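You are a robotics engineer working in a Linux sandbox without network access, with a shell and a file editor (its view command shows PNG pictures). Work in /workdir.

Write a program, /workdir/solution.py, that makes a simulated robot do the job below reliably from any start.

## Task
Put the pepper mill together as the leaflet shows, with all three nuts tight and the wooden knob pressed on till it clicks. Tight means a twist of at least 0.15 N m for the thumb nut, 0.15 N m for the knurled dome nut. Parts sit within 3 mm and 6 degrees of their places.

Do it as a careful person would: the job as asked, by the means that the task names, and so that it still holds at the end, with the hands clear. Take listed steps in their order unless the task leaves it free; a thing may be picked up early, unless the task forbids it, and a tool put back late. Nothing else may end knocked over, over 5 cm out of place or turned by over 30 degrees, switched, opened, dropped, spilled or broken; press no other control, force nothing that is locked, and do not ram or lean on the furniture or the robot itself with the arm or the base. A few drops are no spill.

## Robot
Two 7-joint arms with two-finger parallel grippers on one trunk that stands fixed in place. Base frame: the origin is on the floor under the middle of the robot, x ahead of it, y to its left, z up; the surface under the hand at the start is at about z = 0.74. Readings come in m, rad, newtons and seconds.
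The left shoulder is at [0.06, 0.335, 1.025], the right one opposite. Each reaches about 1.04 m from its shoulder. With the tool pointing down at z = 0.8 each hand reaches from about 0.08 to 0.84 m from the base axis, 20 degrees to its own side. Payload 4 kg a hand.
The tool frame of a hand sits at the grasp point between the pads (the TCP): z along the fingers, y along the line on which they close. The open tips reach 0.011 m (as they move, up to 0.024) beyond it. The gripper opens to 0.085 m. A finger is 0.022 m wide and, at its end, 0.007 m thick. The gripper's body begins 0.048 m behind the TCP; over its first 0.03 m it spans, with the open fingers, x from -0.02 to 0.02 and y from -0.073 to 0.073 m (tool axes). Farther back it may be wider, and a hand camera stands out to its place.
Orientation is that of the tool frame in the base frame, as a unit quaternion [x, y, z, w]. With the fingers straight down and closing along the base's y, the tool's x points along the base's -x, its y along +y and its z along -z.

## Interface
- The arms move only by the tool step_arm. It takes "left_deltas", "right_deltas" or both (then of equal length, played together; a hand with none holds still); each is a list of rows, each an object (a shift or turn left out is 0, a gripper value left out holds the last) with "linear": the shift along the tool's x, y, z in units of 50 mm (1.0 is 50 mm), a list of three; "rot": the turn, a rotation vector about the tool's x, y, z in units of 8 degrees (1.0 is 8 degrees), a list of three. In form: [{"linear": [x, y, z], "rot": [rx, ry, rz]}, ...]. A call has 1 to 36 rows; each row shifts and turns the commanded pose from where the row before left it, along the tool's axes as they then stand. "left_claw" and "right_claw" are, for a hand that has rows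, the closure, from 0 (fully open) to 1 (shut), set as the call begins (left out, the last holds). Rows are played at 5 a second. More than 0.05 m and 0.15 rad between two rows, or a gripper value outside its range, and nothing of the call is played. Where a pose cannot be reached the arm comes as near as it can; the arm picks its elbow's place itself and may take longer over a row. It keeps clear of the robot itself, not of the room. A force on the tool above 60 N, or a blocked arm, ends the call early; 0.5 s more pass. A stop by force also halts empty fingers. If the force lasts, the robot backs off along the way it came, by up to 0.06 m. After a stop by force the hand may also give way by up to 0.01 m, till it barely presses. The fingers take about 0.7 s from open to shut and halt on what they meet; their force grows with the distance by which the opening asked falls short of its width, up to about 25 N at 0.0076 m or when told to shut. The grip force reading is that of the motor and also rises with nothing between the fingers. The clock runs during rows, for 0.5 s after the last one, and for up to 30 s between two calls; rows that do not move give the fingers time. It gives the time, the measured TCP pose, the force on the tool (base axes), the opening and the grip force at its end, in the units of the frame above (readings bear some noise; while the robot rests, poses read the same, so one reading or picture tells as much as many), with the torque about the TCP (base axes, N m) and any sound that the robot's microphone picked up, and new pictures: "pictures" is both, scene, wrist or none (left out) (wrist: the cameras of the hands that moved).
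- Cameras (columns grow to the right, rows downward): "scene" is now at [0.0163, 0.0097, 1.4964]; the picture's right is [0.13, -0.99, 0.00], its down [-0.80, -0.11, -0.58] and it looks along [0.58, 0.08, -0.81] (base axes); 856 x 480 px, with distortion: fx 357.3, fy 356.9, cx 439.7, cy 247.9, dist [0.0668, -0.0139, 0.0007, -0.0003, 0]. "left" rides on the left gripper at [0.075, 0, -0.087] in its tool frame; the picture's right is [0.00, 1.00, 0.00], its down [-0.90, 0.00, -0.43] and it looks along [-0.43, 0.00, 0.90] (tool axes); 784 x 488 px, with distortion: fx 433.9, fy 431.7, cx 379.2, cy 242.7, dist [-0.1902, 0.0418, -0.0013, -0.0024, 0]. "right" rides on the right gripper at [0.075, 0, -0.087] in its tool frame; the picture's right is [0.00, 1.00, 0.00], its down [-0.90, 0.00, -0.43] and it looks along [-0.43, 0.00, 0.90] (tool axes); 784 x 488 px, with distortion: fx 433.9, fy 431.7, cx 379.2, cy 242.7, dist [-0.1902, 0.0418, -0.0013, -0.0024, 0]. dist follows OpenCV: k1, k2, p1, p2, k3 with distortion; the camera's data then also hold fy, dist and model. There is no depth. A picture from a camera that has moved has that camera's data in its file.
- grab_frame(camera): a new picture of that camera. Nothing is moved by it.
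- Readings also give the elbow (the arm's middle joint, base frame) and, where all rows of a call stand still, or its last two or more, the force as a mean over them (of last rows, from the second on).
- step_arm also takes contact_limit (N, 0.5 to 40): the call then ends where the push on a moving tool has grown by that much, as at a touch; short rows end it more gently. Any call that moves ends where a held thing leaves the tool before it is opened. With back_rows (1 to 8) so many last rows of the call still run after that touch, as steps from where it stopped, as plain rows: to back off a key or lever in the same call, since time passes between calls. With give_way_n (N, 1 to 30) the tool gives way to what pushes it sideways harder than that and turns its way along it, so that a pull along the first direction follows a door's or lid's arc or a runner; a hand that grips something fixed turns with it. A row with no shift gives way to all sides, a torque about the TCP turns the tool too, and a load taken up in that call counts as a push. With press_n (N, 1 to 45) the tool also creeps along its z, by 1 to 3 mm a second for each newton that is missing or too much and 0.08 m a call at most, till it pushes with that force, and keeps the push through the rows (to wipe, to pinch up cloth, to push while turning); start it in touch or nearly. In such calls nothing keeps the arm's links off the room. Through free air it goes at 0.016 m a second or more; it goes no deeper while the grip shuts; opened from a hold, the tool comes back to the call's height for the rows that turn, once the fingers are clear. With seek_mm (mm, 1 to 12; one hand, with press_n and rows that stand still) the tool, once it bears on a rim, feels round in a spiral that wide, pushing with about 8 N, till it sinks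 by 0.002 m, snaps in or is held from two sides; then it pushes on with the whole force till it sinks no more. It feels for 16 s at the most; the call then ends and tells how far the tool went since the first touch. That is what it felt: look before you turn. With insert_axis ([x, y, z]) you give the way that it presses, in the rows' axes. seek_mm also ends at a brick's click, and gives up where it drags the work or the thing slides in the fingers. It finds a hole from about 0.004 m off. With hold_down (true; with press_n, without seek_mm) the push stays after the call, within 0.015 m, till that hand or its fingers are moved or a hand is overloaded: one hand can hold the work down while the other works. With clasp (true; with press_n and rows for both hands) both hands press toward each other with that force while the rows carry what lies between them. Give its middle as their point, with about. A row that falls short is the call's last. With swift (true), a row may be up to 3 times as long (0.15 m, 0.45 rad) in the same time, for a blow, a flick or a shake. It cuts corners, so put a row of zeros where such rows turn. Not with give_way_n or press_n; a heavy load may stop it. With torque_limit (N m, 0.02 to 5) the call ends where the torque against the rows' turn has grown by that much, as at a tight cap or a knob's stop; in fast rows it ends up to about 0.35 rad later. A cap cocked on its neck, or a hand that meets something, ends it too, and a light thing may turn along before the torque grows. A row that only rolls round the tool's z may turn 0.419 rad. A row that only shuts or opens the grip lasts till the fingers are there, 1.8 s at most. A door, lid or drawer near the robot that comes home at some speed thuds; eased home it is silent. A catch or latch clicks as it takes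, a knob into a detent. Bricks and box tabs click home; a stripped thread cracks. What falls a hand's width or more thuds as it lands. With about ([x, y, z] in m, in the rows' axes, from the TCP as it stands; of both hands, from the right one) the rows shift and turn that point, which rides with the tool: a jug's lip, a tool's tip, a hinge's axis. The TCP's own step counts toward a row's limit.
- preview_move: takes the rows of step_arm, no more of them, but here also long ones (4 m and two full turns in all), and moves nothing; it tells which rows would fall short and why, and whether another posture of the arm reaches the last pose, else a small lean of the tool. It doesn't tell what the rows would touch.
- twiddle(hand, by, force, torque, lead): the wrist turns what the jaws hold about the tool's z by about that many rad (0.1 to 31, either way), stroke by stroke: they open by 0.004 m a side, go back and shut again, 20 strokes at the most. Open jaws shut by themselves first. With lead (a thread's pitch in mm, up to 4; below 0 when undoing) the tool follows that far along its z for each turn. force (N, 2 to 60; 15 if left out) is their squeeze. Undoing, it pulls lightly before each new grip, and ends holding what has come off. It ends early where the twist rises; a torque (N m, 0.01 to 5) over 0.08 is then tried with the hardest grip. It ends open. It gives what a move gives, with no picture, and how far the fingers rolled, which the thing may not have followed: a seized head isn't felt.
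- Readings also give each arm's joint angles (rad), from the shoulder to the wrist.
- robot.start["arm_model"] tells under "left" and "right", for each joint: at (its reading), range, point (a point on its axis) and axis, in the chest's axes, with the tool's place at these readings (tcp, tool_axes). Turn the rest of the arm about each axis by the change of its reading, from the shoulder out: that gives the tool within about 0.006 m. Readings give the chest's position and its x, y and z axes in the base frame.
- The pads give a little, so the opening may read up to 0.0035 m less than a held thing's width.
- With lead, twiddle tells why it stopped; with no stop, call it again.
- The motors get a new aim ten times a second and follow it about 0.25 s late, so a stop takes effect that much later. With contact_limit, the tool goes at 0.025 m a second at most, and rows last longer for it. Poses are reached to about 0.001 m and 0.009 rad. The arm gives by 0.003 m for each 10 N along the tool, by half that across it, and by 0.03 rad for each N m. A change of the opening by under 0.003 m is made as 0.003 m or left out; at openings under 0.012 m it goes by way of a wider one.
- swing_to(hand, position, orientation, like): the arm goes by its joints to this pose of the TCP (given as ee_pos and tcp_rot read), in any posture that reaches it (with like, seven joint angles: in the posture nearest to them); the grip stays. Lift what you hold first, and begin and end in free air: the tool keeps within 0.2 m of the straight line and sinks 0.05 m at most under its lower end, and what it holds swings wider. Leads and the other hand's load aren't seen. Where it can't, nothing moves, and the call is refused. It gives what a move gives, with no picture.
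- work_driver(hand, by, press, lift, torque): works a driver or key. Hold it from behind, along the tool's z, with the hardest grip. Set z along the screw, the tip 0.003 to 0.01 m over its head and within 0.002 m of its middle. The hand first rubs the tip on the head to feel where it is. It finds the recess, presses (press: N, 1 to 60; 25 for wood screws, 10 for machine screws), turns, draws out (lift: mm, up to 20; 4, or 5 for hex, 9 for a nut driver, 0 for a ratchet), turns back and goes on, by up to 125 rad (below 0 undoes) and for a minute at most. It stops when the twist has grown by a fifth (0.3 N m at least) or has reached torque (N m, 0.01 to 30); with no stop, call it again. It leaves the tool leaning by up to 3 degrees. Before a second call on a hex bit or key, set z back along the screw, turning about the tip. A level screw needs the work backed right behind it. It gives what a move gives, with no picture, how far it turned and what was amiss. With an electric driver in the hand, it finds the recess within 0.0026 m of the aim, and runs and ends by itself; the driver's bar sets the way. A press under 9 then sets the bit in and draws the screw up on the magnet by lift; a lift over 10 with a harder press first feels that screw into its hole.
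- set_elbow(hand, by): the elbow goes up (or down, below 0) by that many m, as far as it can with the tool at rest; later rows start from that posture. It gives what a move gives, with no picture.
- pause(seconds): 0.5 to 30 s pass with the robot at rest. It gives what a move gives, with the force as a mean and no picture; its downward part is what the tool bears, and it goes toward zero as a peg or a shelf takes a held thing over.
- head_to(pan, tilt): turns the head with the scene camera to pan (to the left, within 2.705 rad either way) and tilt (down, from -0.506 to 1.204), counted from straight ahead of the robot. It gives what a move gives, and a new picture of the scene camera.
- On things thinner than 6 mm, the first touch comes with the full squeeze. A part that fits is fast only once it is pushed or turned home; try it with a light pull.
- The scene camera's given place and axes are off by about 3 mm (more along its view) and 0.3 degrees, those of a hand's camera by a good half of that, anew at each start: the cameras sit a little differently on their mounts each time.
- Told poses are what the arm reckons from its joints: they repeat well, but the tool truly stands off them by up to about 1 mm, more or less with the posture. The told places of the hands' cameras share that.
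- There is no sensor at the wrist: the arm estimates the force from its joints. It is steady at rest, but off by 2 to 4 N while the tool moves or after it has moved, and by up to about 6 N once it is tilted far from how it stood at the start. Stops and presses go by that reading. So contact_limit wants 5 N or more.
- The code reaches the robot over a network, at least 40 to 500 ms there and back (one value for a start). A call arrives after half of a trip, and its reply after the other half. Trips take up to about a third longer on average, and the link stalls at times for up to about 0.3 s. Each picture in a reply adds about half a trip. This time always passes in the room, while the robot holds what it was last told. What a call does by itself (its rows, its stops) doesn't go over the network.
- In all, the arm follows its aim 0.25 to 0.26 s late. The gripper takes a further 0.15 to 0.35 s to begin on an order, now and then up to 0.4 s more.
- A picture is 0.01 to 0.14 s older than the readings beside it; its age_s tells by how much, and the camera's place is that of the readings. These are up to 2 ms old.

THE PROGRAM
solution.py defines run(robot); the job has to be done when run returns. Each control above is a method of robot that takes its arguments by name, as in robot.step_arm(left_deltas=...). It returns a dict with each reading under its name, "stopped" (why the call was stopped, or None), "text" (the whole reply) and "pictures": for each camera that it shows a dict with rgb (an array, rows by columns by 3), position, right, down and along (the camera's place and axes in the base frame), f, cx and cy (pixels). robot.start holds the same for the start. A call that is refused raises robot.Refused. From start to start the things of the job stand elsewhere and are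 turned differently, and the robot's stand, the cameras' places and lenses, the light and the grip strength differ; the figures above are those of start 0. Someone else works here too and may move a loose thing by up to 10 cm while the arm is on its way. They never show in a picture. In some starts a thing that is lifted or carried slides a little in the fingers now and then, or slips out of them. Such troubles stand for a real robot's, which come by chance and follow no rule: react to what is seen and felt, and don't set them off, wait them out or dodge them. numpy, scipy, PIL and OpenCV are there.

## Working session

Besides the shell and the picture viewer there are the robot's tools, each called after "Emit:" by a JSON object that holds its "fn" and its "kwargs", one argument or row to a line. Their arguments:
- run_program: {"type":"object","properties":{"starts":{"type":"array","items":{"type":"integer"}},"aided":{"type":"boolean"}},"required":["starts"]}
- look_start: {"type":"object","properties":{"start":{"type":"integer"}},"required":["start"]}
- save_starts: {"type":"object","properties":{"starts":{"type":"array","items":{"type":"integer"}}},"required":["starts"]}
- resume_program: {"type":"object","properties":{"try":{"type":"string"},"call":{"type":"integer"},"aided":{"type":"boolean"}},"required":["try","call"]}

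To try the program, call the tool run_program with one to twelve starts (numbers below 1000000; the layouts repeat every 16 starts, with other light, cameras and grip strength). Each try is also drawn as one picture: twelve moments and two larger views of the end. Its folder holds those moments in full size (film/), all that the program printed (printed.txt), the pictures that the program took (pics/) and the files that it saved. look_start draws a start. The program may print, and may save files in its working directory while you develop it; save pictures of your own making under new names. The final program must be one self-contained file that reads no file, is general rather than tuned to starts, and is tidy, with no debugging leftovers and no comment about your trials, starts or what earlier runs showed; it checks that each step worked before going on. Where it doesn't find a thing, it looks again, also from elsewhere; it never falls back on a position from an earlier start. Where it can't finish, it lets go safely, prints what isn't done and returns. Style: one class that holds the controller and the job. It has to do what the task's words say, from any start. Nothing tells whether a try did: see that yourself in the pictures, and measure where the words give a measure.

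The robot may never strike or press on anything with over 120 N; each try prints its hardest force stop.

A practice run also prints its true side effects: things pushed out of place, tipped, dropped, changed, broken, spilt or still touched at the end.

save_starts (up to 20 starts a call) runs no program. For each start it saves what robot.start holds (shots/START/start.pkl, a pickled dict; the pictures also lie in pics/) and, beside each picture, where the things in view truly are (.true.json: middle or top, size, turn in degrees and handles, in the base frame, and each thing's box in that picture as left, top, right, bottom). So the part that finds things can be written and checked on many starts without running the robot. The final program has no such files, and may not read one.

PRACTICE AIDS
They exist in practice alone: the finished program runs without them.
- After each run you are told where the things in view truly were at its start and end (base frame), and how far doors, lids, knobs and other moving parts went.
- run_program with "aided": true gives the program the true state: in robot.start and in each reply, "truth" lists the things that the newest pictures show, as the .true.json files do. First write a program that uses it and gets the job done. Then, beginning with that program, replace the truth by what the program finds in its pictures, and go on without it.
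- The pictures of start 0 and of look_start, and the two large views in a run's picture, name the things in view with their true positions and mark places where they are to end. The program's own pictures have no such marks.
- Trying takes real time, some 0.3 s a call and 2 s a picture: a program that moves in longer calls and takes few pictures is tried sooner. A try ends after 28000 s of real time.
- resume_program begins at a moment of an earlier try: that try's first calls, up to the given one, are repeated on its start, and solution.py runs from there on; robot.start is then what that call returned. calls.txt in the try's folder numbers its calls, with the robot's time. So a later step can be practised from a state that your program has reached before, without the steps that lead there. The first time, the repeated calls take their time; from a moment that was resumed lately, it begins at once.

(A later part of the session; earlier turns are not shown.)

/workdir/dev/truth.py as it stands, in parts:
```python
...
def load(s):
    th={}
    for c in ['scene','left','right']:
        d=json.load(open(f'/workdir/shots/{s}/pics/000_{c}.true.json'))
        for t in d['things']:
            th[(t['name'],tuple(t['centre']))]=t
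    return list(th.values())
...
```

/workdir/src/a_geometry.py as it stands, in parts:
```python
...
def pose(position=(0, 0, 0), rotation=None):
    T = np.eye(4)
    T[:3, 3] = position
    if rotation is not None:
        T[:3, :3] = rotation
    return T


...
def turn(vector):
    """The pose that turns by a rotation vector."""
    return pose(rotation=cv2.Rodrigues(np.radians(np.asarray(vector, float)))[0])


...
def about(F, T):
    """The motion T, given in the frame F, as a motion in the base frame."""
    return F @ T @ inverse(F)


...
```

```bash
cd /workdir; cat src/l_find.py; cat runs/026_start78/printed.txt | cut -c1-420
```

```text
    # ------------------------------------------------------------ finding the parts

    def overview(self):
        """Views of the whole table from both hands; each time from a little elsewhere."""
        sway = 45 * heading(135 * self.surveys) * bool(self.surveys)
        self.surveys += 1
        views = {hand: [] for hand in HANDS}
        for x, tilt, order in ((400, 10, HANDS), (600, 18, HANDS[::-1]), (780, 32, HANDS)):
            for inner in order:
                targets = {hand: sway + (x, 45 + SIDE[hand] * (140 if hand == inner else 380), TABLE) for hand in HANDS}
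                goals = {hand: eye_pose(target, 370, bearing(target - self.shoulder[hand]) + 35 * SIDE[hand], tilt)
                         for hand, target in targets.items()}
                self.travel(goals, {hand: OPEN for hand in self.free_hands()}, exact=False)
                for hand in HANDS:
                    views[hand].append(self.look(hand))
        for hand in HANDS:
            if hand not in self.tint:
                self.calibrate(hand, views[hand])
        return views["left"] + views["right"]

    def chart(self, field):
        """Finds the case, the leaflet, the two boards and what is fixed on them."""
        score, case = search(field, "case", 2, 2)[0]
        self.say("survey case", score, case[:3, 3], bearing(case[:3, 0]))  #D
        if score < 0.2:
            raise RuntimeError("the case was not found")
        boards = [levelled(T, TABLE) for _, T in search(field, "board", 2, 1)]
        corners = [(k, T) for k, board in enumerate(boards) for T in spun("board", board)]
        _, shaft, k, board = best((*upright_shaft(field.views, T @ HOLDER_PLACE), k, T) for k, T in corners)
        bridge = search(field, "bridge", 2, 2)[0][1][:3, 3]
        ribbed = min(spun("board", boards[1 - k]), key=lambda T: norm(carry(T, 90 * Y) - bridge))
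        self.fixtures = [("leaflet", search(field, "leaflet", 1, 2)[0][1]), ("board", board), ("board", ribbed),
                         ("holder", levelled(shaft, BOARD)), ("peg", board @ PEG_PLACE),
                         *(("rib", ribbed @ place) for place in RIB_PLACES)]
        self.case = levelled(case, TABLE)

    def survey(self):
        """Looks over the whole table for the case and for all parts that are still loose."""
        views = self.overview()
        if self.case is None:
            self.chart(evidence(views, *FIELD))
        for view in views:
            view.screens += self.screens()
        wanted, sightings = [step.kind for name, step in STEPS.items() if name not in self.fitted], []
        if "shaft" in wanted:
            score, T = upright_shaft(views, dict(self.fixtures)["holder"])
            sightings.append((1.5 * score, "shaft", T))
        field = evidence(views, *FIELD)
        for kind in sorted(dict.fromkeys(wanted), key=lambda kind: kind in FAINT):
            sure = [(other, T) for score, other, T in sightings if score > 0.5 and other != RIVALS.get(kind)]
            places = 6 if kind in FAINT or kind in RIVALS else 3
            sightings += [(score, kind, T) for score, T in search(field, kind, places, 3, self.taken([]) + sure)]
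        self.loose = []
        for score, kind, T in ranked(sightings):
            refuted = not vacant(kind, T, [(kind, part.T) for part in self.refuted if part.kind == kind])
            if kind in wanted and score > 0.1 and vacant(kind, T, self.taken(self.loose)):
                if not refuted or self.surveys % 3 == 0:
                    wanted.remove(kind)
                    self.loose.append(SimpleNamespace(kind=kind, T=T, fallen=False, tries=0))
                    self.say("survey", kind, score, self.where(kind, T))  #D
        self.clutter = clutter(field, [*self.mill(), *((part.kind, part.T) for part in self.loose)])

    def study(self, target, distance, screens):
        """Two views of the target from different sides, by whichever free hand sees it best."""
        ground, probes, choices = self.ground(), target + grid((14, 14, 0), 14), []
        options = np.array(list(product((0, 50, 110), range(0, 360, 20), (12, 28, 42))))
        poses = np.array([eye_pose(target, distance + farther, yaw, tilt) for farther, yaw, tilt in options])
        eyes = np.array([carry(T, CAMERA) for T in poses])
        costs = options[:, 0] / 60 + abs(options[:, 2] - 28) / 40
        costs += 100 * (intrusion(ground, gripper_points(OPEN), poses)[:, -1] > -10)
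        costs += [6 * hidden(screens, probes, eye) for eye in eyes]
        sights = unit(eyes - target)
        alike = np.maximum(0, 38 - np.degrees(np.arccos(np.clip(sights @ sights.T, -1, 1)))) / 6
        for hand in self.free_hands():
            single = costs + self.effort(hand, poses) + abs(target[1] - self.shoulder[hand][1]) / 1000
            rolls = posture(hand, self.shoulder[hand], poses)[2]
            start = abs(rolls - 180 + np.degrees(self.state[hand + "_joint angles"][6]))
            pairs = single[:, None] + single + alike + (start[:, None] + abs(rolls[:, None] - rolls)) / 400
            choices.append((-pairs.min(), hand, np.unravel_index(pairs.argmin(), pairs.shape)))
        _, hand, pair = best(choices)
        self.park(OTHER[hand])
        views = []
        for k in pair:
            self.travel({hand: poses[k]}, {hand: OPEN}, exact=False)
            views.append(self.look(hand, screens))
        return views

    def match(self, views, part):
        """The part's pose in close views, where it was or within reach of there; None if it is not seen."""
        kind, others = part.kind, [other for other in self.loose if other is not part]
        field = evidence(views, carry(part.T, SHAPES[kind].middle), (130, 130))
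        score, T = settled(views, kind, part.T)
        sightings = [(score * (1.5 if kind == "shaft" and T[2, 2] > 0.95 else 1.1), T)]
        sightings += search(field, kind, 3, 3, self.taken(others))
        score, T = best(sightings)
        if 0.12 < score < 0.4 and kind not in PERIOD and vacant(kind, T, self.taken(others)):
            sightings.append(tumbled(views, kind, T))
        if kind == "shaft" and T[2, 2] < 0.95:
            sightings = [polished(views, kind, best(sightings)[1])]
        if part.fallen and best(sightings)[0] < 0.4:
            sightings.append(stranded(views, kind, carry(part.T, SHAPES[kind].middle), self.ground(part)))
        self.say("match", kind, *(f"{score:.2f} {self.where(kind, T)} |" for score, T in sightings[:2] + sightings[-1:]))  #D
        for score, T in sorted(sightings, key=lambda entry: self.sunk(kind, entry[1]) / 80 - entry[0]):
            rival = settled(views, RIVALS[kind], T)[0] if kind in RIVALS else 0
            self.say("rival", rival) if rival else None  #D
            if score > max(0.25, rival) and resting(kind, T, TABLE)[2, 3] < T[2, 3] + 6:
                return right_way_up(views, kind, T) if kind in RIVALS else T
        return None

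    def inspect(self, part):
        """Looks at the part closely, following it if it has been moved; returns the views, or forgets the part."""
        s, farther = SHAPES[part.kind], 0
        for _ in range(4):
            middle = carry(part.T, s.middle)
            views = self.study(middle, 170 + 0.55 * np.ptp(s.skin[:, 0], axis=0).max() + farther, self.screens())
            T = self.match(views, part)
            if T is None and farther:
                break
            if T is not None:
                part.T = moved(T, min(self.sunk(part.kind, T), 5) * Z)
                if not farther and norm(carry(T, s.middle) - middle) < 35:
                    self.recheck(views, [other for other in self.loose if other is not part], middle)
                    return views
            farther = 130 if T is None else 0
        self.refute(part)
        return None

    def recheck(self, views, parts, centre):
        """Improves the poses of those parts that lie near the centre of close views."""
        for part in parts:
            if norm(carry(part.T, SHAPES[part.kind].middle) - centre) < 110 and part.kind != "shaft":
                score, T = settled(views, part.kind, part.T)
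                if score > 0.4:
                    part.T = T

    def find(self, kind):
        """A loose part of this kind, and close views of it; one that never lets itself be taken was mistaken."""
        for looked in range(3):
            if looked:
                self.survey()
            for part in [part for part in self.loose if part.kind == kind]:
                part.tries += 1
                if part.tries > 4:
                    self.refute(part)
                elif views := self.inspect(part):
                    return part, views
        raise RuntimeError(f"the {kind} was not found")

    def forget(self, part):
        self.loose = [other for other in self.loose if other is not part]

    def refute(self, part):
        self.refuted.append(part)
        self.forget(part)

    def find_case(self):
        """Looks for the case round where it stood, if need be again from farther off."""
        middle, mill = carry(self.case, 70 * Z), mill_shape(tuple(self.fitted))
        for distance in (330, 400):
            views = self.study(middle, distance + 10 * self.attempt, self.screens(mill=False))
            starts = [self.case, *(T for _, T in search(evidence(views, middle, (150, 150)), "case", 2, 2))]
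            fits = [refine(views, mill, T, (5, 5, 2, 0.05, 0.05, 8), WIDE) for T in starts]
            score, T = best((support(views, mill, T), T) for T in fits)
            self.say("find case", score, T[:3, 3] - self.case[:3, 3])  #D
            if score > 0.33:
                self.case, self.case_lost = levelled(T, TABLE), False
                return
        raise RuntimeError("the case was not found")

    # ------------------------------------------------------------ picking up and setting down

    def handiness(self, hand, poses):
        """A cost for tool poses at the mill: the other hand's camera should see in between the fingers."""
        return 0.6 * (poses[:, :3, 1] @ self.case[:3, 0]) ** 2 + 0.12 * (1 - SIDE[hand] * poses[:, 1, 0])

    def hardship(self, poses, stroke, body, ground):
        """For each hand, a cost for each of the tool's poses and the stroke from there."""
        both = np.array([poses, poses])
        both[1, :, :3, 3] += stroke
        lean = np.degrees(np.arccos(np.clip(-poses[:, 2, 2], -1, 1)))
        cost = np.array([self.effort(hand, both).max(0) for hand in HANDS]) + (lean / 55) ** 2 + 100 * (lean > 95)
        possible = cost.min(0) < 40
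        if possible.any():
            cost[:, possible] += crowding(ground, body, poses[possible])
        return cost

    def plan(self, part, goals, stroke):
        """The easiest way to take the part to one of the goals and to move it by the stroke from there."""
        kind, ground = part.kind, self.ground(part)
        starts = spun(kind, part.T)
        if kind in REVERSIBLE:
            starts = np.r_[starts, spun(kind, flipped(kind, part.T))]
        choice = SimpleNamespace(cost=20.0, hand=None)
        for grip in grips(kind):
            if grip.cost >= choice.cost:
                break
            body, ends = fingers(grip.pinch.width), goals @ grip.squared
            here = self.hardship(starts @ grip.T, 40 * Z, body, ground)
            if grip.cost + here.min() >= choice.cost:
                continue
            there = self.hardship(ends, stroke, body, ground) + [self.handiness(hand, ends) for hand in HANDS]
            for hand, first, second in zip(HANDS, here, there):
                total = grip.cost + first.min() + second.min() + abs(part.T[1, 3] - self.shoulder[hand][1]) / 1500
                if total < choice.cost:
                    choice = SimpleNamespace(cost=total, hand=hand, grip=grip.T, pinch=grip.pinch,
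                                             start=starts[first.argmin()], goal=goals[second.argmin()])
        self.say("plan", kind, choice.hand, choice.cost, *([self.told(choice.start @ choice.grip), "grip", choice.grip[:3, 3], "goal", self.told(choice.goal @ choice.grip)] if choice.hand else []))  #D
        return choice if choice.hand else None

    def sight(self, part, views):
        """Improves the part's pose with one more view, which has to show it and decides where the views differ."""
        s = SHAPES[part.kind]
        spin = 2 if part.kind in PERIOD else 0.01
        before = part.T  #D
        part.T = refine(views, s, part.T, (2, 2, 1.5, 1, 1, spin), (6, 4, 2.5, 1.5))
        if support(views[-1:], s, part.T) < 0.35:
            T = regained(views[-1:], s, part.T, pose(carry(part.T, s.middle)), "glimpse", ())
            if support(views[-1:], s, T) > 0.4:
                part.T = T
        self.say("sight", part.kind, part.T[:3, 3] - before[:3, 3], *(support([view], s, part.T) for view in views))  #D
        if support(views[-1:], s, part.T) < 0.15:
            raise RuntimeError(f"the {part.kind} is no longer where it was")

    def take(self, part, views, choice):
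        """Picks the part up as planned."""
        hand, width, part.T = choice.hand, choice.pinch.width, choice.start

        def above(rise):
            return moved(part.T @ choice.grip, rise * way_out(part.T @ choice.grip))

        self.bring(hand, above(55), width + SPARE)
        views = [*views, self.look(hand, self.screens())]
        self.sight(part, views)
        for rise in (14, 0):
            stopped = self.steer(hand, above(rise), limit=8)["stopped"]
            if stopped and not self.is_at(hand, above(rise), 0.6):
                self.steer(hand, above(rise), limit=8)
                if not self.is_at(hand, above(rise), 0.6):
                    raise RuntimeError(f"the fingers met something on their way to the {part.kind}")
        self.sight(part, [views[-1], self.look(hand, self.screens())])
        if norm((above(0) - self.tool(hand))[:3, 3]) > 1.5:
            self.steer(hand, placed(self.tool(hand), above(0)[:3, 3]), 2)
        T = squeezed(choice.pinch, inverse(self.tool(hand)) @ part.T)
        self.set_fingers(hand, 0)
        self.say("gripped", part.kind, self.gap(hand), T[:3, 3], inverse(choice.grip)[:3, 3])  #D
        if not self.holds(hand, width):
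            self.let_go(hand, max(width, self.gap(hand)))
            raise RuntimeError(f"the fingers did not get the {part.kind}")
        self.forget(part)
        self.held = SimpleNamespace(hand=hand, part=part, pinch=choice.pinch, T=T, spin=np.eye(4), setbacks=0)
        part.fallen, part.tries, gap = False, 0, self.gap(hand)
        self.go(hand, moved(self.aim[hand], 40 * Z), pace=10)
        if self.grasps(hand) and abs(self.gap(hand) - gap) > 2:
            self.steer(hand, moved(self.aim[hand], -40 * Z))
            self.held = None
            self.loose.append(part)
            self.let_go(hand, width)
            raise RuntimeError(f"the fingers slid along the {part.kind}")
        self.check_grip()

    def check_grip(self):
        if not self.holds(self.held.hand, self.held.pinch.width):
            raise RuntimeError(f"the {self.held.part.kind} slipped out of the fingers")

    def set_down(self, T):
        """Sets the held part down on the table at T."""
        hand, part = self.held.hand, self.held.part
        goal = T @ inverse(self.held.T)
        self.bring(hand, moved(goal, 65 * Z))
        for rise, pace in ((34, 5), (4, 4), (-6, 1.5)):
            self.steer(hand, moved(goal, rise * Z), pace)
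        self.release()
        self.loose.append(part)

    def release(self):
        """Lets go of the held part where it is now."""
        held, self.held = self.held, None
        held.part.T = self.tool(held.hand) @ held.T
        self.let_go(held.hand, held.pinch.width)

    def free_spots(self, part):
        """A few places toward the table's middle, out of the drawer's way, with room for part and fingers."""
        need = np.ptp(SHAPES[part.kind].skin[:, 0], axis=0).max() / 2 + 35
        room = TILE * cv2.distanceTransform(np.uint8(self.ground(part)[..., 0] <= TABLE), cv2.DIST_L2, 3)
        middle = np.array([480, 40, TABLE])
        spots = middle + grid((160, 400, 0), 40)
        spots = spots[(room[tiles(spots)] > need) & ~in_lane(self.case, spots, need)]
        remoteness = np.linalg.norm(spots - part.T[:3, 3], axis=1) / 2 + abs(spots - middle) @ (1, 0.7, 0)
        return spots[np.argsort(remoteness)[:4]]

    def relay(self, part, views):
        """Moves the part to a free spot, upright if a grip allows that; False if there is no grip on it."""
        kind, spots = part.kind, self.free_spots(part)
        if not len(spots):
            raise RuntimeError(f"there is no room to set the {kind} down")
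        for tilt in (*PUT_DOWN.get(kind, (0,)), angle(part.T[:3, 2], Z)):
            lying = resting(kind, turn(Y * tilt) @ pose(-SHAPES[kind].middle), 4)
            yaws = range(90, 271, 30) if tilt > 30 else range(0, 360, 30)
            goals = np.array([pose(spot) @ turn(Z * yaw) @ lying for spot in spots for yaw in yaws])
            choice = self.plan(part, goals, 45 * Z)
            if choice:
                self.take(part, views, choice)
                self.set_down(choice.goal)
                return True
        return False

    def make_room(self, part):
        """Moves away the nearest of the loose parts that crowd this one, if it is truly there."""
        def distance(other):
            first, second = (carry(each.T, SHAPES[each.kind].skin[::25, 0]) for each in (part, other))
            return np.linalg.norm(first[:, None] - second, axis=2).min()

        near = [other for other in self.loose if other is not part and distance(other) < 60]
        for other in sorted(near, key=distance):
            views = self.inspect(other)
            if not views or self.relay(other, views):
                return
        raise RuntimeError(f"no grip on the {part.kind} is within reach")

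step_arm {'left_deltas': 7} 888.4 None [  67.   85.  112.   79.   93. -113. -175.] [0.5226, -0.0257, 0.8661] 0.025 []
step_arm {'right_deltas': 31} 893.5 None [  21.   88.  120.  110.  104. -117. -175.] [0.4464, -0.4761, 0.8666] 0.025 ['right hand out of reach, approached as far as the arm can: row 21 (row 21: joint 6, 7 at its end (1 is at the ']
step_arm {'right_deltas': 17} 894.9 None [  20.   87.  120.  109.  104. -117. -175.] [0.444, -0.4839, 0.8665] 0.025 ['right hand out of reach, approached as far as the arm can: row 3 (row 3: joint 6, 7 at its end (1 is at the sh']
step_arm {'right_deltas': 11} 897.9 None [  29.   48.  104.   92.  133. -100. -109.] [0.4435, -0.4831, 1.0409] 0.025 []
swing_to {'hand': 'right', 'position': [0.43, -0.6, 1.04], 'orientation': [-0.573576436351046, 0.8191520442889919, 0.0, 0.0], 'like': [-0.6108652381980153, 0.3839724354387525, 0.0, 1.3962634015954636, 0.0, 1.3962634015954636, -1.2740903539558606]} REFUSED it found no way there; nothing moved
swing_to {'hand': 'right', 'position': [0.43, -0.6, 1.04], 'orientation': [0.9396926207859084, -0.3420201433256688, 0.0, 0.0], 'like': [-0.6108652381980153, 0.3839724354387525, 0.0, 1.3962634015954636, 0.0, 1.3962634015954636, -2.4958208303518914]} REFUSED it found no way there; nothing moved
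swing_to {'hand': 'right', 'position': [0.43, -0.6, 1.04], 'orientation': [0.0, 1.0, 0.0, 0.0], 'like': [-0.6108652381980153, 0.3839724354387525, 0.0, 1.3962634015954636, 0.0, 1.3962634015954636, -0.05235987755982989]} REFUSED it found no way there; nothing moved
swing_to {'hand': 'right', 'position': [0.43, -0.4, 1.16], 'orientation': [-0.573576436351046, 0.8191520442889919, 0.0, 0.0], 'like': [-0.6108652381980153, 0.3839724354387525, 0.0, 1.3962634015954636, 0.0, 1.3962634015954636, -1.2740903539558606]} REFUSED it found no way there; nothing moved
swing_to {'hand': 'right', 'position': [0.43, -0.4, 1.16], 'orientation': [0.9396926207859084, -0.3420201433256688, 0.0, 0.0], 'like': [-0.6108652381980153, 0.3839724354387525, 0.0, 1.3962634015954636, 0.0, 1.3962634015954636, -2.4958208303518914]} REFUSED it found no way there; nothing moved
swing_to {'hand': 'right', 'position': [0.43, -0.4, 1.16], 'orientation': [0.0, 1.0, 0.0, 0.0], 'like': [-0.6108652381980153, 0.3839724354387525, 0.0, 1.3962634015954636, 0.0, 1.3962634015954636, -0.05235987755982989]} REFUSED it found no way there; nothing moved
swing_to {'hand': 'right', 'position': [0.58, -0.6, 1.19], 'orientation': [-0.573576436351046, 0.8191520442889919, 0.0, 0.0], 'like': [-0.6108652381980153, 0.3839724354387525, 0.0, 1.3962634015954636, 0.0, 1.3962634015954636, -1.2740903539558606]} REFUSED it found no way there; nothing moved
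swing_to {'hand': 'right', 'position': [0.58, -0.6, 1.19], 'orientation': [0.9396926207859084, -0.3420201433256688, 0.0, 0.0], 'like': [-0.6108652381980153, 0.3839724354387525, 0.0, 1.3962634015954636, 0.0, 1.3962634015954636, -2.4958208303518914]} REFUSED it found no way there; nothing moved
swing_to {'hand': 'right', 'position': [0.58, -0.6, 1.19], 'orientation': [0.0, 1.0, 0.0, 0.0], 'like': [-0.6108652381980153, 0.3839724354387525, 0.0, 1.3962634015954636, 0.0, 1.3962634015954636, -0.05235987755982989]} REFUSED it found no way there; nothing moved
swing_to {'hand': 'right', 'position': [0.28, -0.7, 1.14], 'orientation': [-0.573576436351046, 0.8191520442889919, 0.0, 0.0], 'like': [-0.6108652381980153, 0.3839724354387525, 0.0, 1.3962634015954636, 0.0, 1.3962634015954636, -1.2740903539558606]} REFUSED it found no way there; nothing moved
swing_to {'hand': 'right', 'position': [0.28, -0.7, 1.14], 'orientation': [0.9396926207859084, -0.3420201433256688, 0.0, 0.0], 'like': [-0.6108652381980153, 0.3839724354387525, 0.0, 1.3962634015954636, 0.0, 1.3962634015954636, -2.4958208303518914]} REFUSED it found no way there; nothing moved
swing_to {'hand': 'right', 'position': [0.28, -0.7, 1.14], 'orientation': [0.0, 1.0, 0.0, 0.0], 'like': [-0.6108652381980153, 0.3839724354387525, 0.0, 1.3962634015954636, 0.0, 1.3962634015954636, -0.05235987755982989]} REFUSED it found no way there; nothing moved
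step_arm {'right_deltas': 27} 905.5 None [  58.   79.  120.   98.  107. -117. -175.] [0.4848, -0.1946, 0.9297] 0.025 ['right hand out of reach, approached as far as the arm can: row 16 (row 16: joint 6, 7 at its end (1 is at the ']
step_arm {'right_deltas': 22} 909.0 None [  25.   79.  123.  106.  111. -118. -175.] [0.4478, -0.4486, 0.9285] 0.025 ['right hand out of reach, approached as far as the arm can: row 13 (row 13: joint 6, 7 at its end (1 is at the ']
step_arm {'right_deltas': 14} 910.4 None [  24.   79.  122.  106.  111. -117. -175.] [0.4456, -0.46, 0.9291] 0.025 ['right hand out of reach, approached as far as the arm can: row 3 (row 3: joint 6, 7 at its end (1 is at the sh']
step_arm {'right_deltas': 11} 913.4 None [  34.   46.  103.   93.  135.  -97. -110.] [0.4455, -0.4597, 1.0397] 0.025 []
swing_to {'hand': 'right', 'position': [0.43, -0.6, 1.04], 'orientation': [-0.573576436351046, 0.8191520442889919, 0.0, 0.0], 'like': [-0.6108652381980153, 0.3839724354387525, 0.0, 1.3962634015954636, 0.0, 1.3962634015954636, -1.2740903539558606]} REFUSED it found no way there; nothing moved
swing_to {'hand': 'right', 'position': [0.43, -0.6, 1.04], 'orientation': [0.9396926207859084, -0.3420201433256688, 0.0, 0.0], 'like': [-0.6108652381980153, 0.3839724354387525, 0.0, 1.3962634015954636, 0.0, 1.3962634015954636, -2.4958208303518914]} REFUSED it found no way there; nothing moved
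swing_to {'hand': 'right', 'position': [0.43, -0.6, 1.04], 'orientation': [0.0, 1.0, 0.0, 0.0], 'like': [-0.6108652381980153, 0.3839724354387525, 0.0, 1.3962634015954636, 0.0, 1.3962634015954636, -0.05235987755982989]} REFUSED it found no way there; nothing moved
swing_to {'hand': 'right', 'position': [0.43, -0.4, 1.16], 'orientation': [-0.573576436351046, 0.8191520442889919, 0.0, 0.0], 'like': [-0.6108652381980153, 0.3839724354387525, 0.0, 1.3962634015954636, 0.0, 1.3962634015954636, -1.2740903539558606]} REFUSED it found no way there; nothing moved
swing_to {'hand': 'right', 'position': [0.43, -0.4, 1.16], 'orientation': [0.9396926207859084, -0.3420201433256688, 0.0, 0.0], 'like': [-0.6108652381980153, 0.3839724354387525, 0.0, 1.3962634015954636, 0.0, 1.3962634015954636, -2.4958208303518914]} REFUSED it found no way there; nothing moved
swing_to {'hand': 'right', 'position': [0.43, -0.4, 1.16], 'orientation': [0.0, 1.0, 0.0, 0.0], 'like': [-0.6108652381980153, 0.3839724354387525, 0.0, 1.3962634015954636, 0.0, 1.3962634015954636, -0.05235987755982989]} REFUSED it found no way there; nothing moved
swing_to {'hand': 'right', 'position': [0.58, -0.6, 1.19], 'orientation': [-0.573576436351046, 0.8191520442889919, 0.0, 0.0], 'like': [-0.6108652381980153, 0.3839724354387525, 0.0, 1.3962634015954636, 0.0, 1.3962634015954636, -1.2740903539558606]} REFUSED it found no way there; nothing moved
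swing_to {'hand': 'right', 'position': [0.58, -0.6, 1.19], 'orientation': [0.9396926207859084, -0.3420201433256688, 0.0, 0.0], 'like': [-0.6108652381980153, 0.3839724354387525, 0.0, 1.3962634015954636, 0.0, 1.3962634015954636, -2.4958208303518914]} REFUSED it found no way there; nothing moved
swing_to {'hand': 'right', 'position': [0.58, -0.6, 1.19], 'orientation': [0.0, 1.0, 0.0, 0.0], 'like': [-0.6108652381980153, 0.3839724354387525, 0.0, 1.3962634015954636, 0.0, 1.3962634015954636, -0.05235987755982989]} REFUSED it found no way there; nothing moved
swing_to {'hand': 'right', 'position': [0.28, -0.7, 1.14], 'orientation': [-0.573576436351046, 0.8191520442889919, 0.0, 0.0], 'like': [-0.6108652381980153, 0.3839724354387525, 0.0, 1.3962634015954636, 0.0, 1.3962634015954636, -1.2740903539558606]} REFUSED it found no way there; nothing moved
swing_to {'hand': 'right', 'position': [0.28, -0.7, 1.14], 'orientation': [0.9396926207859084, -0.3420201433256688, 0.0, 0.0], 'like': [-0.6108652381980153, 0.3839724354387525, 0.0, 1.3962634015954636, 0.0, 1.3962634015954636, -2.4958208303518914]} REFUSED it found no way there; nothing moved
swing_to {'hand': 'right', 'position': [0.28, -0.7, 1.14], 'orientation': [0.0, 1.0, 0.0, 0.0], 'like': [-0.6108652381980153, 0.3839724354387525, 0.0, 1.3962634015954636, 0.0, 1.3962634015954636, -0.05235987755982989]} REFUSED it found no way there; nothing moved
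step_arm {'right_deltas': 26} 920.7 None [  59.   79.  120.   98.  106. -118. -176.] [0.4852, -0.1843, 0.9293] 0.025 ['right hand out of reach, approached as far as the arm can: row 15 (row 15: joint 6, 7 at its end (1 is at the ']
Traceback (most recent call last):
  File "solution.py", line 2355, in run
    d.bring('right',placed(pointing_down(100),(520,62,930)))
    ~~~~~~~^^^^^^^^^^^^^^^^^^^^^^^^^^^^^^^^^^^^^^^^^^^^^^^^^
  File "solution.py", line 1531, in bring
    self.travel({hand: goal}, None if opening is None else {hand: opening})
    ~~~~~~~~~~~^^^^^^^^^^^^^^^^^^^^^^^^^^^^^^^^^^^^^^^^^^^^^^^^^^^^^^^^^^^^
  File "solution.py", line 1505, in travel
    raise RuntimeError("an arm fell short of its goal")
RuntimeError: an arm fell short of its goal
```

```bash
cd /workdir; cat src/a_geometry.py; grep -n "def posture" -A32 src/e_plan.py; python3 -c "
import pickle,numpy as np; st=pickle.load(open('/workdir/shots/14/start.pkl','rb')); import pprint; pprint.pprint(st['arm_model']); print(st['chest position'],st['chest axes'])"
```

```text
"""Assembles the pepper mill with two arms, guided by the hand cameras and by touch.

Lengths are in mm and angles in degrees; a pose is a 4x4 matrix in the base frame.
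"""
from contextlib import suppress
from functools import lru_cache
from itertools import islice, product
from types import SimpleNamespace

import cv2
import numpy as np
from scipy.spatial.transform import Rotation

X, Y, Z = np.eye(3)


# ---------------------------------------------------------------- poses

def unit(v):
    v = np.asarray(v, float)
    return v / np.maximum(np.linalg.norm(v, axis=-1, keepdims=True), 1e-12)


def norm(v):
    return float(np.linalg.norm(v))


def pose(position=(0, 0, 0), rotation=None):
    T = np.eye(4)
    T[:3, 3] = position
    if rotation is not None:
        T[:3, :3] = rotation
    return T


def shift(x=0.0, y=0.0, z=0.0):
    return pose((x, y, z))


def turn(vector):
    """The pose that turns by a rotation vector."""
    return pose(rotation=cv2.Rodrigues(np.radians(np.asarray(vector, float)))[0])


def turn_vector(T):
    return np.degrees(Rotation.from_matrix(T[:3, :3]).as_rotvec())


def inverse(T):
    return np.linalg.inv(T)


def carry(T, points):
    return np.asarray(points, float) @ T[:3, :3].T + T[:3, 3]


def placed(T, position):
    return pose(position, T[:3, :3])


def moved(T, by):
    return placed(T, T[:3, 3] + by)


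def angle(a, b):
    return float(np.degrees(np.arccos(np.clip(unit(a) @ unit(b), -1, 1))))


def bearing(v):
    return float(np.degrees(np.arctan2(v[1], v[0])))


def heading(degrees):
    return np.array([np.cos(np.radians(degrees)), np.sin(np.radians(degrees)), 0.0])


def wrapped(degrees, period=360.0):
    return (degrees + period / 2) % period - period / 2


def about(F, T):
    """The motion T, given in the frame F, as a motion in the base frame."""
    return F @ T @ inverse(F)


def levelled(T, z):
    """T set upright at the height z."""
    return shift(*T[:2, 3], z) @ turn(Z * bearing(T[:3, 0]))


def swing(a, b):
    """The shortest turn that takes direction a to direction b."""
    axis = np.cross(a, b)
    return turn(unit(axis if norm(axis) > 1e-9 else X) * angle(a, b))


def pointing_down(yaw, pitch=0.0):
    """A tool whose camera faces the bearing yaw, its fingers raised that way by pitch."""
    return turn(Z * yaw) @ turn(-Y * pitch) @ np.diag([-1.0, 1.0, -1.0, 1.0])


# ---------------------------------------------------------------- shapes

def shape(edges=(), skin=(), bands=(), hulls=()):
    """Edge samples (place, direction, both faces' normals), skin samples (place, normal)
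    and what blocks the sight: bands of revolution and convex hulls."""
    def stack(rows, *size):
        return np.concatenate([np.zeros((0, *size))] + [np.reshape(r, (-1, *size)) for r in rows])
    edges, skin = stack(edges, 4, 3), stack(skin, 2, 3)
    points = np.concatenate([edges[:, 0], skin[:, 0]])
    return SimpleNamespace(edges=edges, skin=skin, bands=stack(bands, 6), hulls=stack(hulls, 6, 4),
                           middle=(points.min(0) + points.max(0)) / 2)


def joined(*shapes):
    return shape(*([getattr(s, key) for s in shapes] for key in ("edges", "skin", "bands", "hulls")))


def posed(s, T):
    """The shape in another frame; one with bands may only be shifted and turned about z."""
    R, p = T[:3, :3], T[:3, 3]
    edges, skin, hulls = s.edges @ R.T, s.skin @ R.T, s.hulls.copy()
    edges[:, 0] += p
    skin[:, 0] += p
    hulls[..., :3] = s.hulls[..., :3] @ R.T
    hulls[..., 3] += hulls[..., :3] @ p
    bands = s.bands + [0, 0, 0, p[2], 0, p[2]]
    bands[:, :2] = s.bands[:, :2] @ R[:2, :2].T + p[:2]
    return shape([edges], [skin], [bands], [hulls])


def bundle(*columns):
    return np.stack(np.broadcast_arrays(*columns), -2)


def steps(length, pitch):
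    count = max(1, int(round(length / pitch)))
    return ((np.arange(count) + 0.5) / count)[:, None]


def spokes(count):
    a = 2 * np.pi * steps(count, 1)[:, 0]
    radial = np.stack([np.cos(a), np.sin(a), 0 * a], -1)
    return radial, np.cross(Z, radial)


def line(a, b, first, second, pitch=2.0):
    a, b = np.array(a, float), np.array(b, float)
    return bundle(a + steps(norm(b - a), pitch) * (b - a), unit(b - a), first, second)


def lathe(section, pitch=1.5):
    """A body of revolution about z from its closed counter-clockwise (r, z) section."""
    ends = np.array(section, float)
    runs = np.roll(ends, -1, 0) - ends
    normals = unit(runs[:, ::-1] * [1, -1])
    edges, skin, bands = [], [], []
    for i, ((r, z), (dr, dz), (nr, nz)) in enumerate(zip(ends, runs, normals)):
        if r == 0 and dr == 0:
            continue
        bands.append([0, 0, r, z, r + dr, z + (dz or 0.02)])
        if r > 0:
            out, along = spokes(max(12, round(2 * np.pi * r / pitch)))
            before = normals[i - 1]
            edges.append(bundle(r * out + z * Z, along, nr * out + nz * Z, before[0] * out + before[1] * Z))
        out, along = spokes(36)
        for t in steps(np.hypot(dr, dz), pitch)[:, 0]:
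            if dz:
                faces = [nr * unit(out + side * np.tan(np.pi / 36) * along) + nz * Z for side in (1, -1)]
                edges.append(bundle((r + t * dr) * out + (z + t * dz) * Z, unit(dr * out + dz * Z), *faces))
            ring, _ = spokes(max(4, round(2 * np.pi * (r + t * dr) / pitch)))
            skin.append(bundle((r + t * dr) * ring + (z + t * dz) * Z, nr * ring + nz * Z))
    return shape(edges, skin, bands)


def rod(radius, z0, z1):
    return lathe([(0, z0), (radius, z0), (radius, z1), (0, z1)])


def tube(inner, outer, z0, z1):
    return lathe([(inner, z0), (outer, z0), (outer, z1), (inner, z1)])


def block(x0, x1, y0, y1, z0, z1, pitch=2.5):
    """A box that hides things and has a skin, but no edges."""
    low, high = np.array([x0, y0, z0], float), np.array([x1, y1, z1], float)
    skin = []
    for k in range(3):
        for level, sign in ((low[k], -1), (high[k], 1)):
            spans = [[level] if j == k else np.linspace(low[j], high[j], 2 + int((high[j] - low[j]) / pitch))
                     for j in range(3)]
            skin.append(bundle(np.stack(np.meshgrid(*spans), -1).reshape(-1, 3), sign * np.eye(3)[k]))
    planes = np.c_[np.r_[np.eye(3), -np.eye(3)], np.r_[high, -low]]
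    return shape(skin=skin, hulls=[planes])


def frame(corners, z0, z1, pitch=2.0):
    """The edges of an upright prism with counter-clockwise corners."""
    corners = np.c_[np.array(corners, float), np.zeros(len(corners))]
    nexts = np.roll(corners, -1, 0)
    out = unit(np.cross(nexts - corners, Z))
    edges = []
    for i, (a, b) in enumerate(zip(corners, nexts)):
        edges += [line(a + z1 * Z, b + z1 * Z, Z, out[i], pitch), line(a + z0 * Z, b + z0 * Z, -Z, out[i], pitch),
                  line(a + z0 * Z, a + z1 * Z, out[i - 1], out[i], pitch)]
    return shape(edges)


def rectangle(x0, x1, y0, y1):
    return [(x0, y0), (x1, y0), (x1, y1), (x0, y1)]


def box(x0, x1, y0, y1, z0, z1, pitch=2.0):
    return joined(block(x0, x1, y0, y1, z0, z1), frame(rectangle(x0, x1, y0, y1), z0, z1, pitch))


def mark(corners, normal, pitch=2.0):
    """A closed line on a face: the mouth of a hole or the border of a label."""
    corners = np.array(corners, float)
    return shape([line(a, b, normal, unit(normal + 2 * unit(np.cross(normal, b - a))), pitch)
                  for a, b in zip(corners, np.roll(corners, -1, 0))])


def mouths(corners, z0, z1, pitch=1.5):
    """Both ends of a hole through a plate."""
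    return joined(*(mark([(x, y, z) for x, y in corners], normal, pitch) for z, normal in ((z0, -Z), (z1, Z))))


def circle(radius, x=0.0):
    count = max(12, round(4 * radius))
    return spokes(count)[0][:, :2] * radius / np.cos(np.pi / count) + (x, 0)


def blocked(s, points, eye):
    """For each point, whether the shape stands between it and the eye, and not right at the eye."""
    rays = eye - points - 20 * unit(eye - points)
    hit = np.zeros(len(points), bool)
    with np.errstate(all="ignore"):
        if len(s.bands):
            cx, cy, r0, z0, r1, z1 = s.bands.T
            slope = (r1 - r0) / (z1 - z0)
            px, py, pz = points[:, :1] - cx, points[:, 1:2] - cy, points[:, 2:]
            dx, dy, dz = rays[:, :1], rays[:, 1:2], rays[:, 2:]
            r, dr = r0 + slope * (pz - z0), slope * dz
            a, b, c = dx * dx + dy * dy - dr * dr, px * dx + py * dy - r * dr, px * px + py * py - r * r
            root = np.sqrt(b * b - a * c)
            for t in ((-b - root) / a, (-b + root) / a):
                z = pz + t * dz
                hit |= ((t > 0) & (t < 1) & ((z - z0) * (z - z1) <= 0)).any(1)
        if len(s.hulls):
            planes = s.hulls.reshape(-1, 4)
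            rate = (rays @ planes[:, :3].T).reshape(-1, len(s.hulls), 6) + 1e-9
            t = (planes[:, 3] - points @ planes[:, :3].T).reshape(rate.shape) / rate
            enter, leave = np.where(rate < 0, t, 0).max(2), np.where(rate > 0, t, 1).min(2)
            hit |= (np.maximum(enter, 0) < np.minimum(leave, 1)).any(1)
    return hit


{'left': {'at': [-0.43371,
                 0.39026,
                 -0.81664,
                 1.58738,
                 0.29234,
                 1.29294,
                 2.71503],
          'axis': [[0.0, 0.0, -1.0],
                   [-0.4202, 0.9074, 0.0],
                   [0.3452, 0.1599, 0.9248],
                   [0.324, 0.9045, -0.2773],
                   [0.875, -0.3979, -0.2757],
                   [0.4139, 0.9103, -0.0003],
                   [-0.0014, 0.0003, -1.0]],
          'point': [[0.06, 0.33, -0.1284],
                    [0.0577, 0.3349, 0.0],
                    [0.1277, 0.3743, 0.1946],
                    [0.1982, 0.4022, 0.3909],
                    [0.3786, 0.3135, 0.3352],
                    [0.4712, 0.2711, 0.306],
                    [0.4709, 0.271, 0.1385]],
          'range': [[-3.05433, 3.05433],
                    [-2.19911, 2.19911],
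                    [-3.05433, 3.05433],
                    [0.03491, 2.53073],
                    [-3.05433, 3.05433],
                    [-2.04204, 2.04204],
                    [-3.05433, 3.05433]],
          'slides': [False, False, False, False, False, False, False],
          'tcp': [0.4707, 0.2711, -0.0035],
          'tool_axes': [[-1.0, 0.0001, 0.0014],
                        [0.0001, 1.0, 0.0003],
                        [-0.0014, 0.0003, -1.0]]},
 'right': {'at': [-0.01326,
                  0.37158,
                  -0.71785,
                  1.44496,
                  0.24312,
                  1.41302,
                  2.43247],
           'axis': [[0.0, 0.0, 1.0],
                    [0.0133, 0.9999, 0.0],
                    [-0.3631, 0.0048, -0.9317],
                    [-0.6027, 0.7614, 0.2389],
                    [-0.7505, -0.6426, 0.1545],
                    [-0.6503, 0.7597, 0.001],
                    [-0.0013, -0.0025, 1.0]],
           'point': [[0.06, -0.33, -0.1284],
                     [0.0599, -0.3354, 0.0],
                     [0.1362, -0.3428, 0.196],
                     [0.2088, -0.3389, 0.3936],
                     [0.3614, -0.2001, 0.3629],
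                     [0.4408, -0.1319, 0.3465],
                     [0.4409, -0.1314, 0.1791]],
           'range': [[-3.05433, 3.05433],
                     [-2.19911, 2.19911],
                     [-3.05433, 3.05433],
                     [0.03491, 2.53073],
                     [-3.05433, 3.05433],
                     [-2.04204, 2.04204],
                     [-3.05433, 3.05433]],
           'slides': [False, False, False, False, False, False, False],
           'tcp': [0.4411, -0.131, 0.037],
           'tool_axes': [[-1.0, 0.0012, -0.0013],
                         [0.0012, 1.0, 0.0025],
                         [0.0013, 0.0025, -1.0]]}}
[0.0, -0.0002, 1.025] [[1.0, 0.0, 0.0], [0.0, 1.0, 0.0], [0.0, 0.0, 1.0]]
```

```bash
cd /workdir; ls runs/023_start78; grep -c swing_to runs/02[23]_*/calls.txt; sed -n 285,335p runs/023_start78/calls.txt | cut -c1-260
```

```text
calls.txt
film
film.png
pics
printed.txt
solution.py
runs/022_start18/calls.txt:0
runs/022_start23/calls.txt:0
runs/022_start25/calls.txt:0
runs/022_start27/calls.txt:1
runs/022_start30/calls.txt:0
runs/022_start48/calls.txt:0
runs/022_start51/calls.txt:0
runs/022_start53/calls.txt:0
runs/022_start54/calls.txt:0
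runs/022_start60/calls.txt:0
runs/022_start61/calls.txt:0
runs/022_start65/calls.txt:0
runs/023_start16/calls.txt:0
runs/023_start55/calls.txt:0
runs/023_start59/calls.txt:0
runs/023_start66/calls.txt:0
runs/023_start68/calls.txt:0
runs/023_start69/calls.txt:0
runs/023_start72/calls.txt:1
runs/023_start73/calls.txt:0
runs/023_start74/calls.txt:0
runs/023_start76/calls.txt:0
runs/023_start78/calls.txt:0
runs/023_start79/calls.txt:0
285 676.7 s twiddle
286 748.5 s pause
287 749.9 s step_arm
288 752.3 s step_arm
289 754.9 s step_arm
290 763.2 s step_arm
291 765.4 s step_arm
292 767.2 s step_arm
293 771.2 s step_arm
294 781.1 s step_arm
295 783.9 s step_arm
296 784.2 s grab_frame
297 784.6 s grab_frame
298 787.8 s step_arm
299 789.0 s step_arm
300 790.1 s step_arm
301 795.5 s step_arm
302 798.2 s step_arm
303 801.0 s step_arm
304 822.0 s twiddle
305 834.3 s twiddle
306 835.3 s step_arm
307 836.7 s step_arm
308 838.7 s step_arm
309 841.6 s step_arm
310 841.9 s grab_frame
311 842.3 s grab_frame
312 851.2 s step_arm
313 855.8 s step_arm
314 857.2 s step_arm
315 857.5 s grab_frame
316 860.6 s step_arm
317 860.8 s grab_frame
318 866.5 s step_arm
319 870.9 s step_arm
320 871.1 s grab_frame
321 874.1 s step_arm
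322 875.5 s step_arm
323 875.8 s grab_frame
324 877.4 s step_arm
325 879.1 s step_arm
326 886.9 s step_arm
327 888.2 s step_arm
328 890.0 s pause
329 891.5 s step_arm
330 892.9 s step_arm
331 894.7 s pause
332 896.1 s step_arm
333 897.5 s step_arm
334 899.3 s pause
335 900.9 s step_arm
```

```bash
cd /workdir; cat > /tmp/t_fk.py <<'E'
import pickle,numpy as np,sys
exec(open('/workdir/src/a_geometry.py').read())
st=pickle.load(open('/workdir/shots/14/start.pkl','rb'))
def fk(hand,q):
    m=st['arm_model'][hand]; T=pose(np.array(st['chest position'])*1000)
    for p,a,at,v in zip(m['point'],m['axis'],m['at'],q):
        T=T@about(pose(np.array(p)*1000),turn(np.array(a)*(v-np.degrees(at))))
    return T@pose(np.array(m['tcp'])*1000,np.array(m['tool_axes']).T)
np.set_printoptions(precision=2,suppress=True)
P=np.array((-35,22,0,80,0,80,-73.))
print(fk('right',P)); print(fk('left',P))
for q0 in ([67,85,112,79,93,-113,-175],[29,48,104,92,133,-100,-109],[21,88,120,110,104,-117,-175]):
    print(q0)
    for t in np.linspace(0,1,9):
        T=fk('right',np.array(q0)+(P-q0)*t); print(t,T[:3,3].round(),T[:3,2])
E
python3 /tmp/t_fk.py; grep -n "def posture" -B2 -A28 src/*.py | cut -c1-170; cat runs/023_start78/printed.txt | head -20
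```

```text
[[  -0.31   -0.95   -0.03  432.84]
 [  -0.95    0.31    0.02 -589.73]
 [  -0.01    0.03   -1.   1040.39]
 [   0.      0.      0.      1.  ]]
[[  -0.31    0.95   -0.03  433.08]
 [   0.95    0.31   -0.02  589.29]
 [  -0.01   -0.03   -1.   1040.5 ]
 [   0.      0.      0.      1.  ]]
[67, 85, 112, 79, 93, -113, -175]
0.0 [517. -26. 861.] [-0.02 -0.03 -1.  ]
0.125 [687. -74. 876.] [ 0.32  0.22 -0.92]
0.25 [ 830. -185.  940.] [ 0.68  0.24 -0.69]
0.375 [ 900. -369. 1017.] [ 0.9  -0.02 -0.43]
0.5 [ 868. -575. 1060.] [ 0.85 -0.42 -0.33]
0.625 [ 756. -724. 1051.] [ 0.57 -0.69 -0.44]
0.75 [ 622. -765. 1015.] [ 0.26 -0.67 -0.7 ]
0.875 [ 514. -706. 1001.] [ 0.06 -0.38 -0.92]
1.0 [ 433. -590. 1040.] [-0.03  0.02 -1.  ]
[29, 48, 104, 92, 133, -100, -109]
0.0 [ 443. -478. 1037.] [-0.    0.02 -1.  ]
0.125 [ 572. -559. 1031.] [ 0.37 -0.1  -0.92]
0.25 [ 670. -640. 1076.] [ 0.67 -0.25 -0.7 ]
0.375 [ 703. -733. 1140.] [ 0.76 -0.47 -0.44]
0.5 [ 664. -822. 1177.] [ 0.64 -0.71 -0.3 ]
0.625 [ 584. -871. 1156.] [ 0.39 -0.84 -0.39]
0.75 [ 507. -846. 1094.] [ 0.15 -0.75 -0.64]
0.875 [ 459. -744. 1039.] [ 0.02 -0.44 -0.9 ]
1.0 [ 433. -590. 1040.] [-0.03  0.02 -1.  ]
[21, 88, 120, 110, 104, -117, -175]
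0.0 [ 442. -477.  863.] [-0.01 -0.   -1.  ]
0.125 [ 507. -603.  851.] [ 0.22 -0.17 -0.96]
0.25 [ 569. -717.  869.] [ 0.43 -0.36 -0.83]
0.375 [ 594. -818.  914.] [ 0.51 -0.58 -0.63]
0.5 [ 566. -892.  956.] [ 0.4  -0.76 -0.51]
0.625 [ 507. -913.  970.] [ 0.18 -0.82 -0.55]
0.75 [ 460. -863.  964.] [ 0.   -0.68 -0.73]
0.875 [ 443. -746.  977.] [-0.05 -0.37 -0.93]
1.0 [ 433. -590. 1040.] [-0.03  0.02 -1.  ]
src/b_parts.py-70-
src/b_parts.py-71-
src/b_parts.py:72:def posture(hand, shoulder, poses):
src/b_parts.py-73-    """With the elbow up: the wrist's distance from the shoulder, its bend and its roll (0 to 360)."""
src/b_parts.py-74-    poses = np.asarray(poses)
src/b_parts.py-75-    arm = poses[..., :3, 3] - WRIST_TO_TCP * poses[..., :3, 2] - shoulder
src/b_parts.py-76-    stretch, way = np.linalg.norm(arm, axis=-1, keepdims=True), unit(arm)
src/b_parts.py-77-    along = np.clip((stretch ** 2 + UPPER_ARM ** 2 - FOREARM ** 2) / (2 * stretch), 0, UPPER_ARM)
src/b_parts.py-78-    elbow = along * way + np.sqrt(UPPER_ARM ** 2 - along ** 2) * unit(Z - way[..., 2:] * way)
src/b_parts.py-79-    x, y, z = np.einsum("...i,...ij->j...", unit(arm - elbow), poses[..., :3, :3])
src/b_parts.py-80-    return stretch[..., 0], np.degrees(np.arccos(np.clip(z, -1, 1))), -SIDE[hand] * np.degrees(np.arctan2(y, -x)) % 360
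src/b_parts.py-81-
src/b_parts.py-82-
src/b_parts.py-83-def eye_pose(target, distance, yaw, tilt):
src/b_parts.py-84-    """The tool's pose at which its camera looks at the target toward yaw, tilt degrees off straight down."""
src/b_parts.py-85-    R = pointing_down(yaw, tilt - SIGHT_ANGLE)
src/b_parts.py-86-    return placed(R, target - carry(R, CAMERA + distance * SIGHT))
src/b_parts.py-87-
src/b_parts.py-88-
src/b_parts.py-89-def lean_and_yaw(T):
src/b_parts.py-90-    """A tool's orientation as a lean (rotation vector) from pointing down at some yaw."""
src/b_parts.py-91-    lean = swing(-Z, T[:3, 2])
src/b_parts.py-92-    return turn_vector(lean), bearing(-(inverse(lean) @ T)[:3, 0])
src/b_parts.py-93-
src/b_parts.py-94-
src/b_parts.py-95-# ---------------------------------------------------------------- the mill's parts
src/b_parts.py-96-
src/b_parts.py-97-TABLE, BOARD, RIBS = 740.0, 748.0, 756.0
src/b_parts.py-98-DECK, SHOULDER, POST_TOP, POST_X = 75.0, 115.0, 134.8, 50.0
src/b_parts.py-99-CRANK_ARM = 78.0
src/b_parts.py-100-
Not done: right thumb nut, bush, collar, crank, dome nut, knob (an arm fell short of its goal).
The hands could not be taken clear (an arm fell short of its goal).
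```

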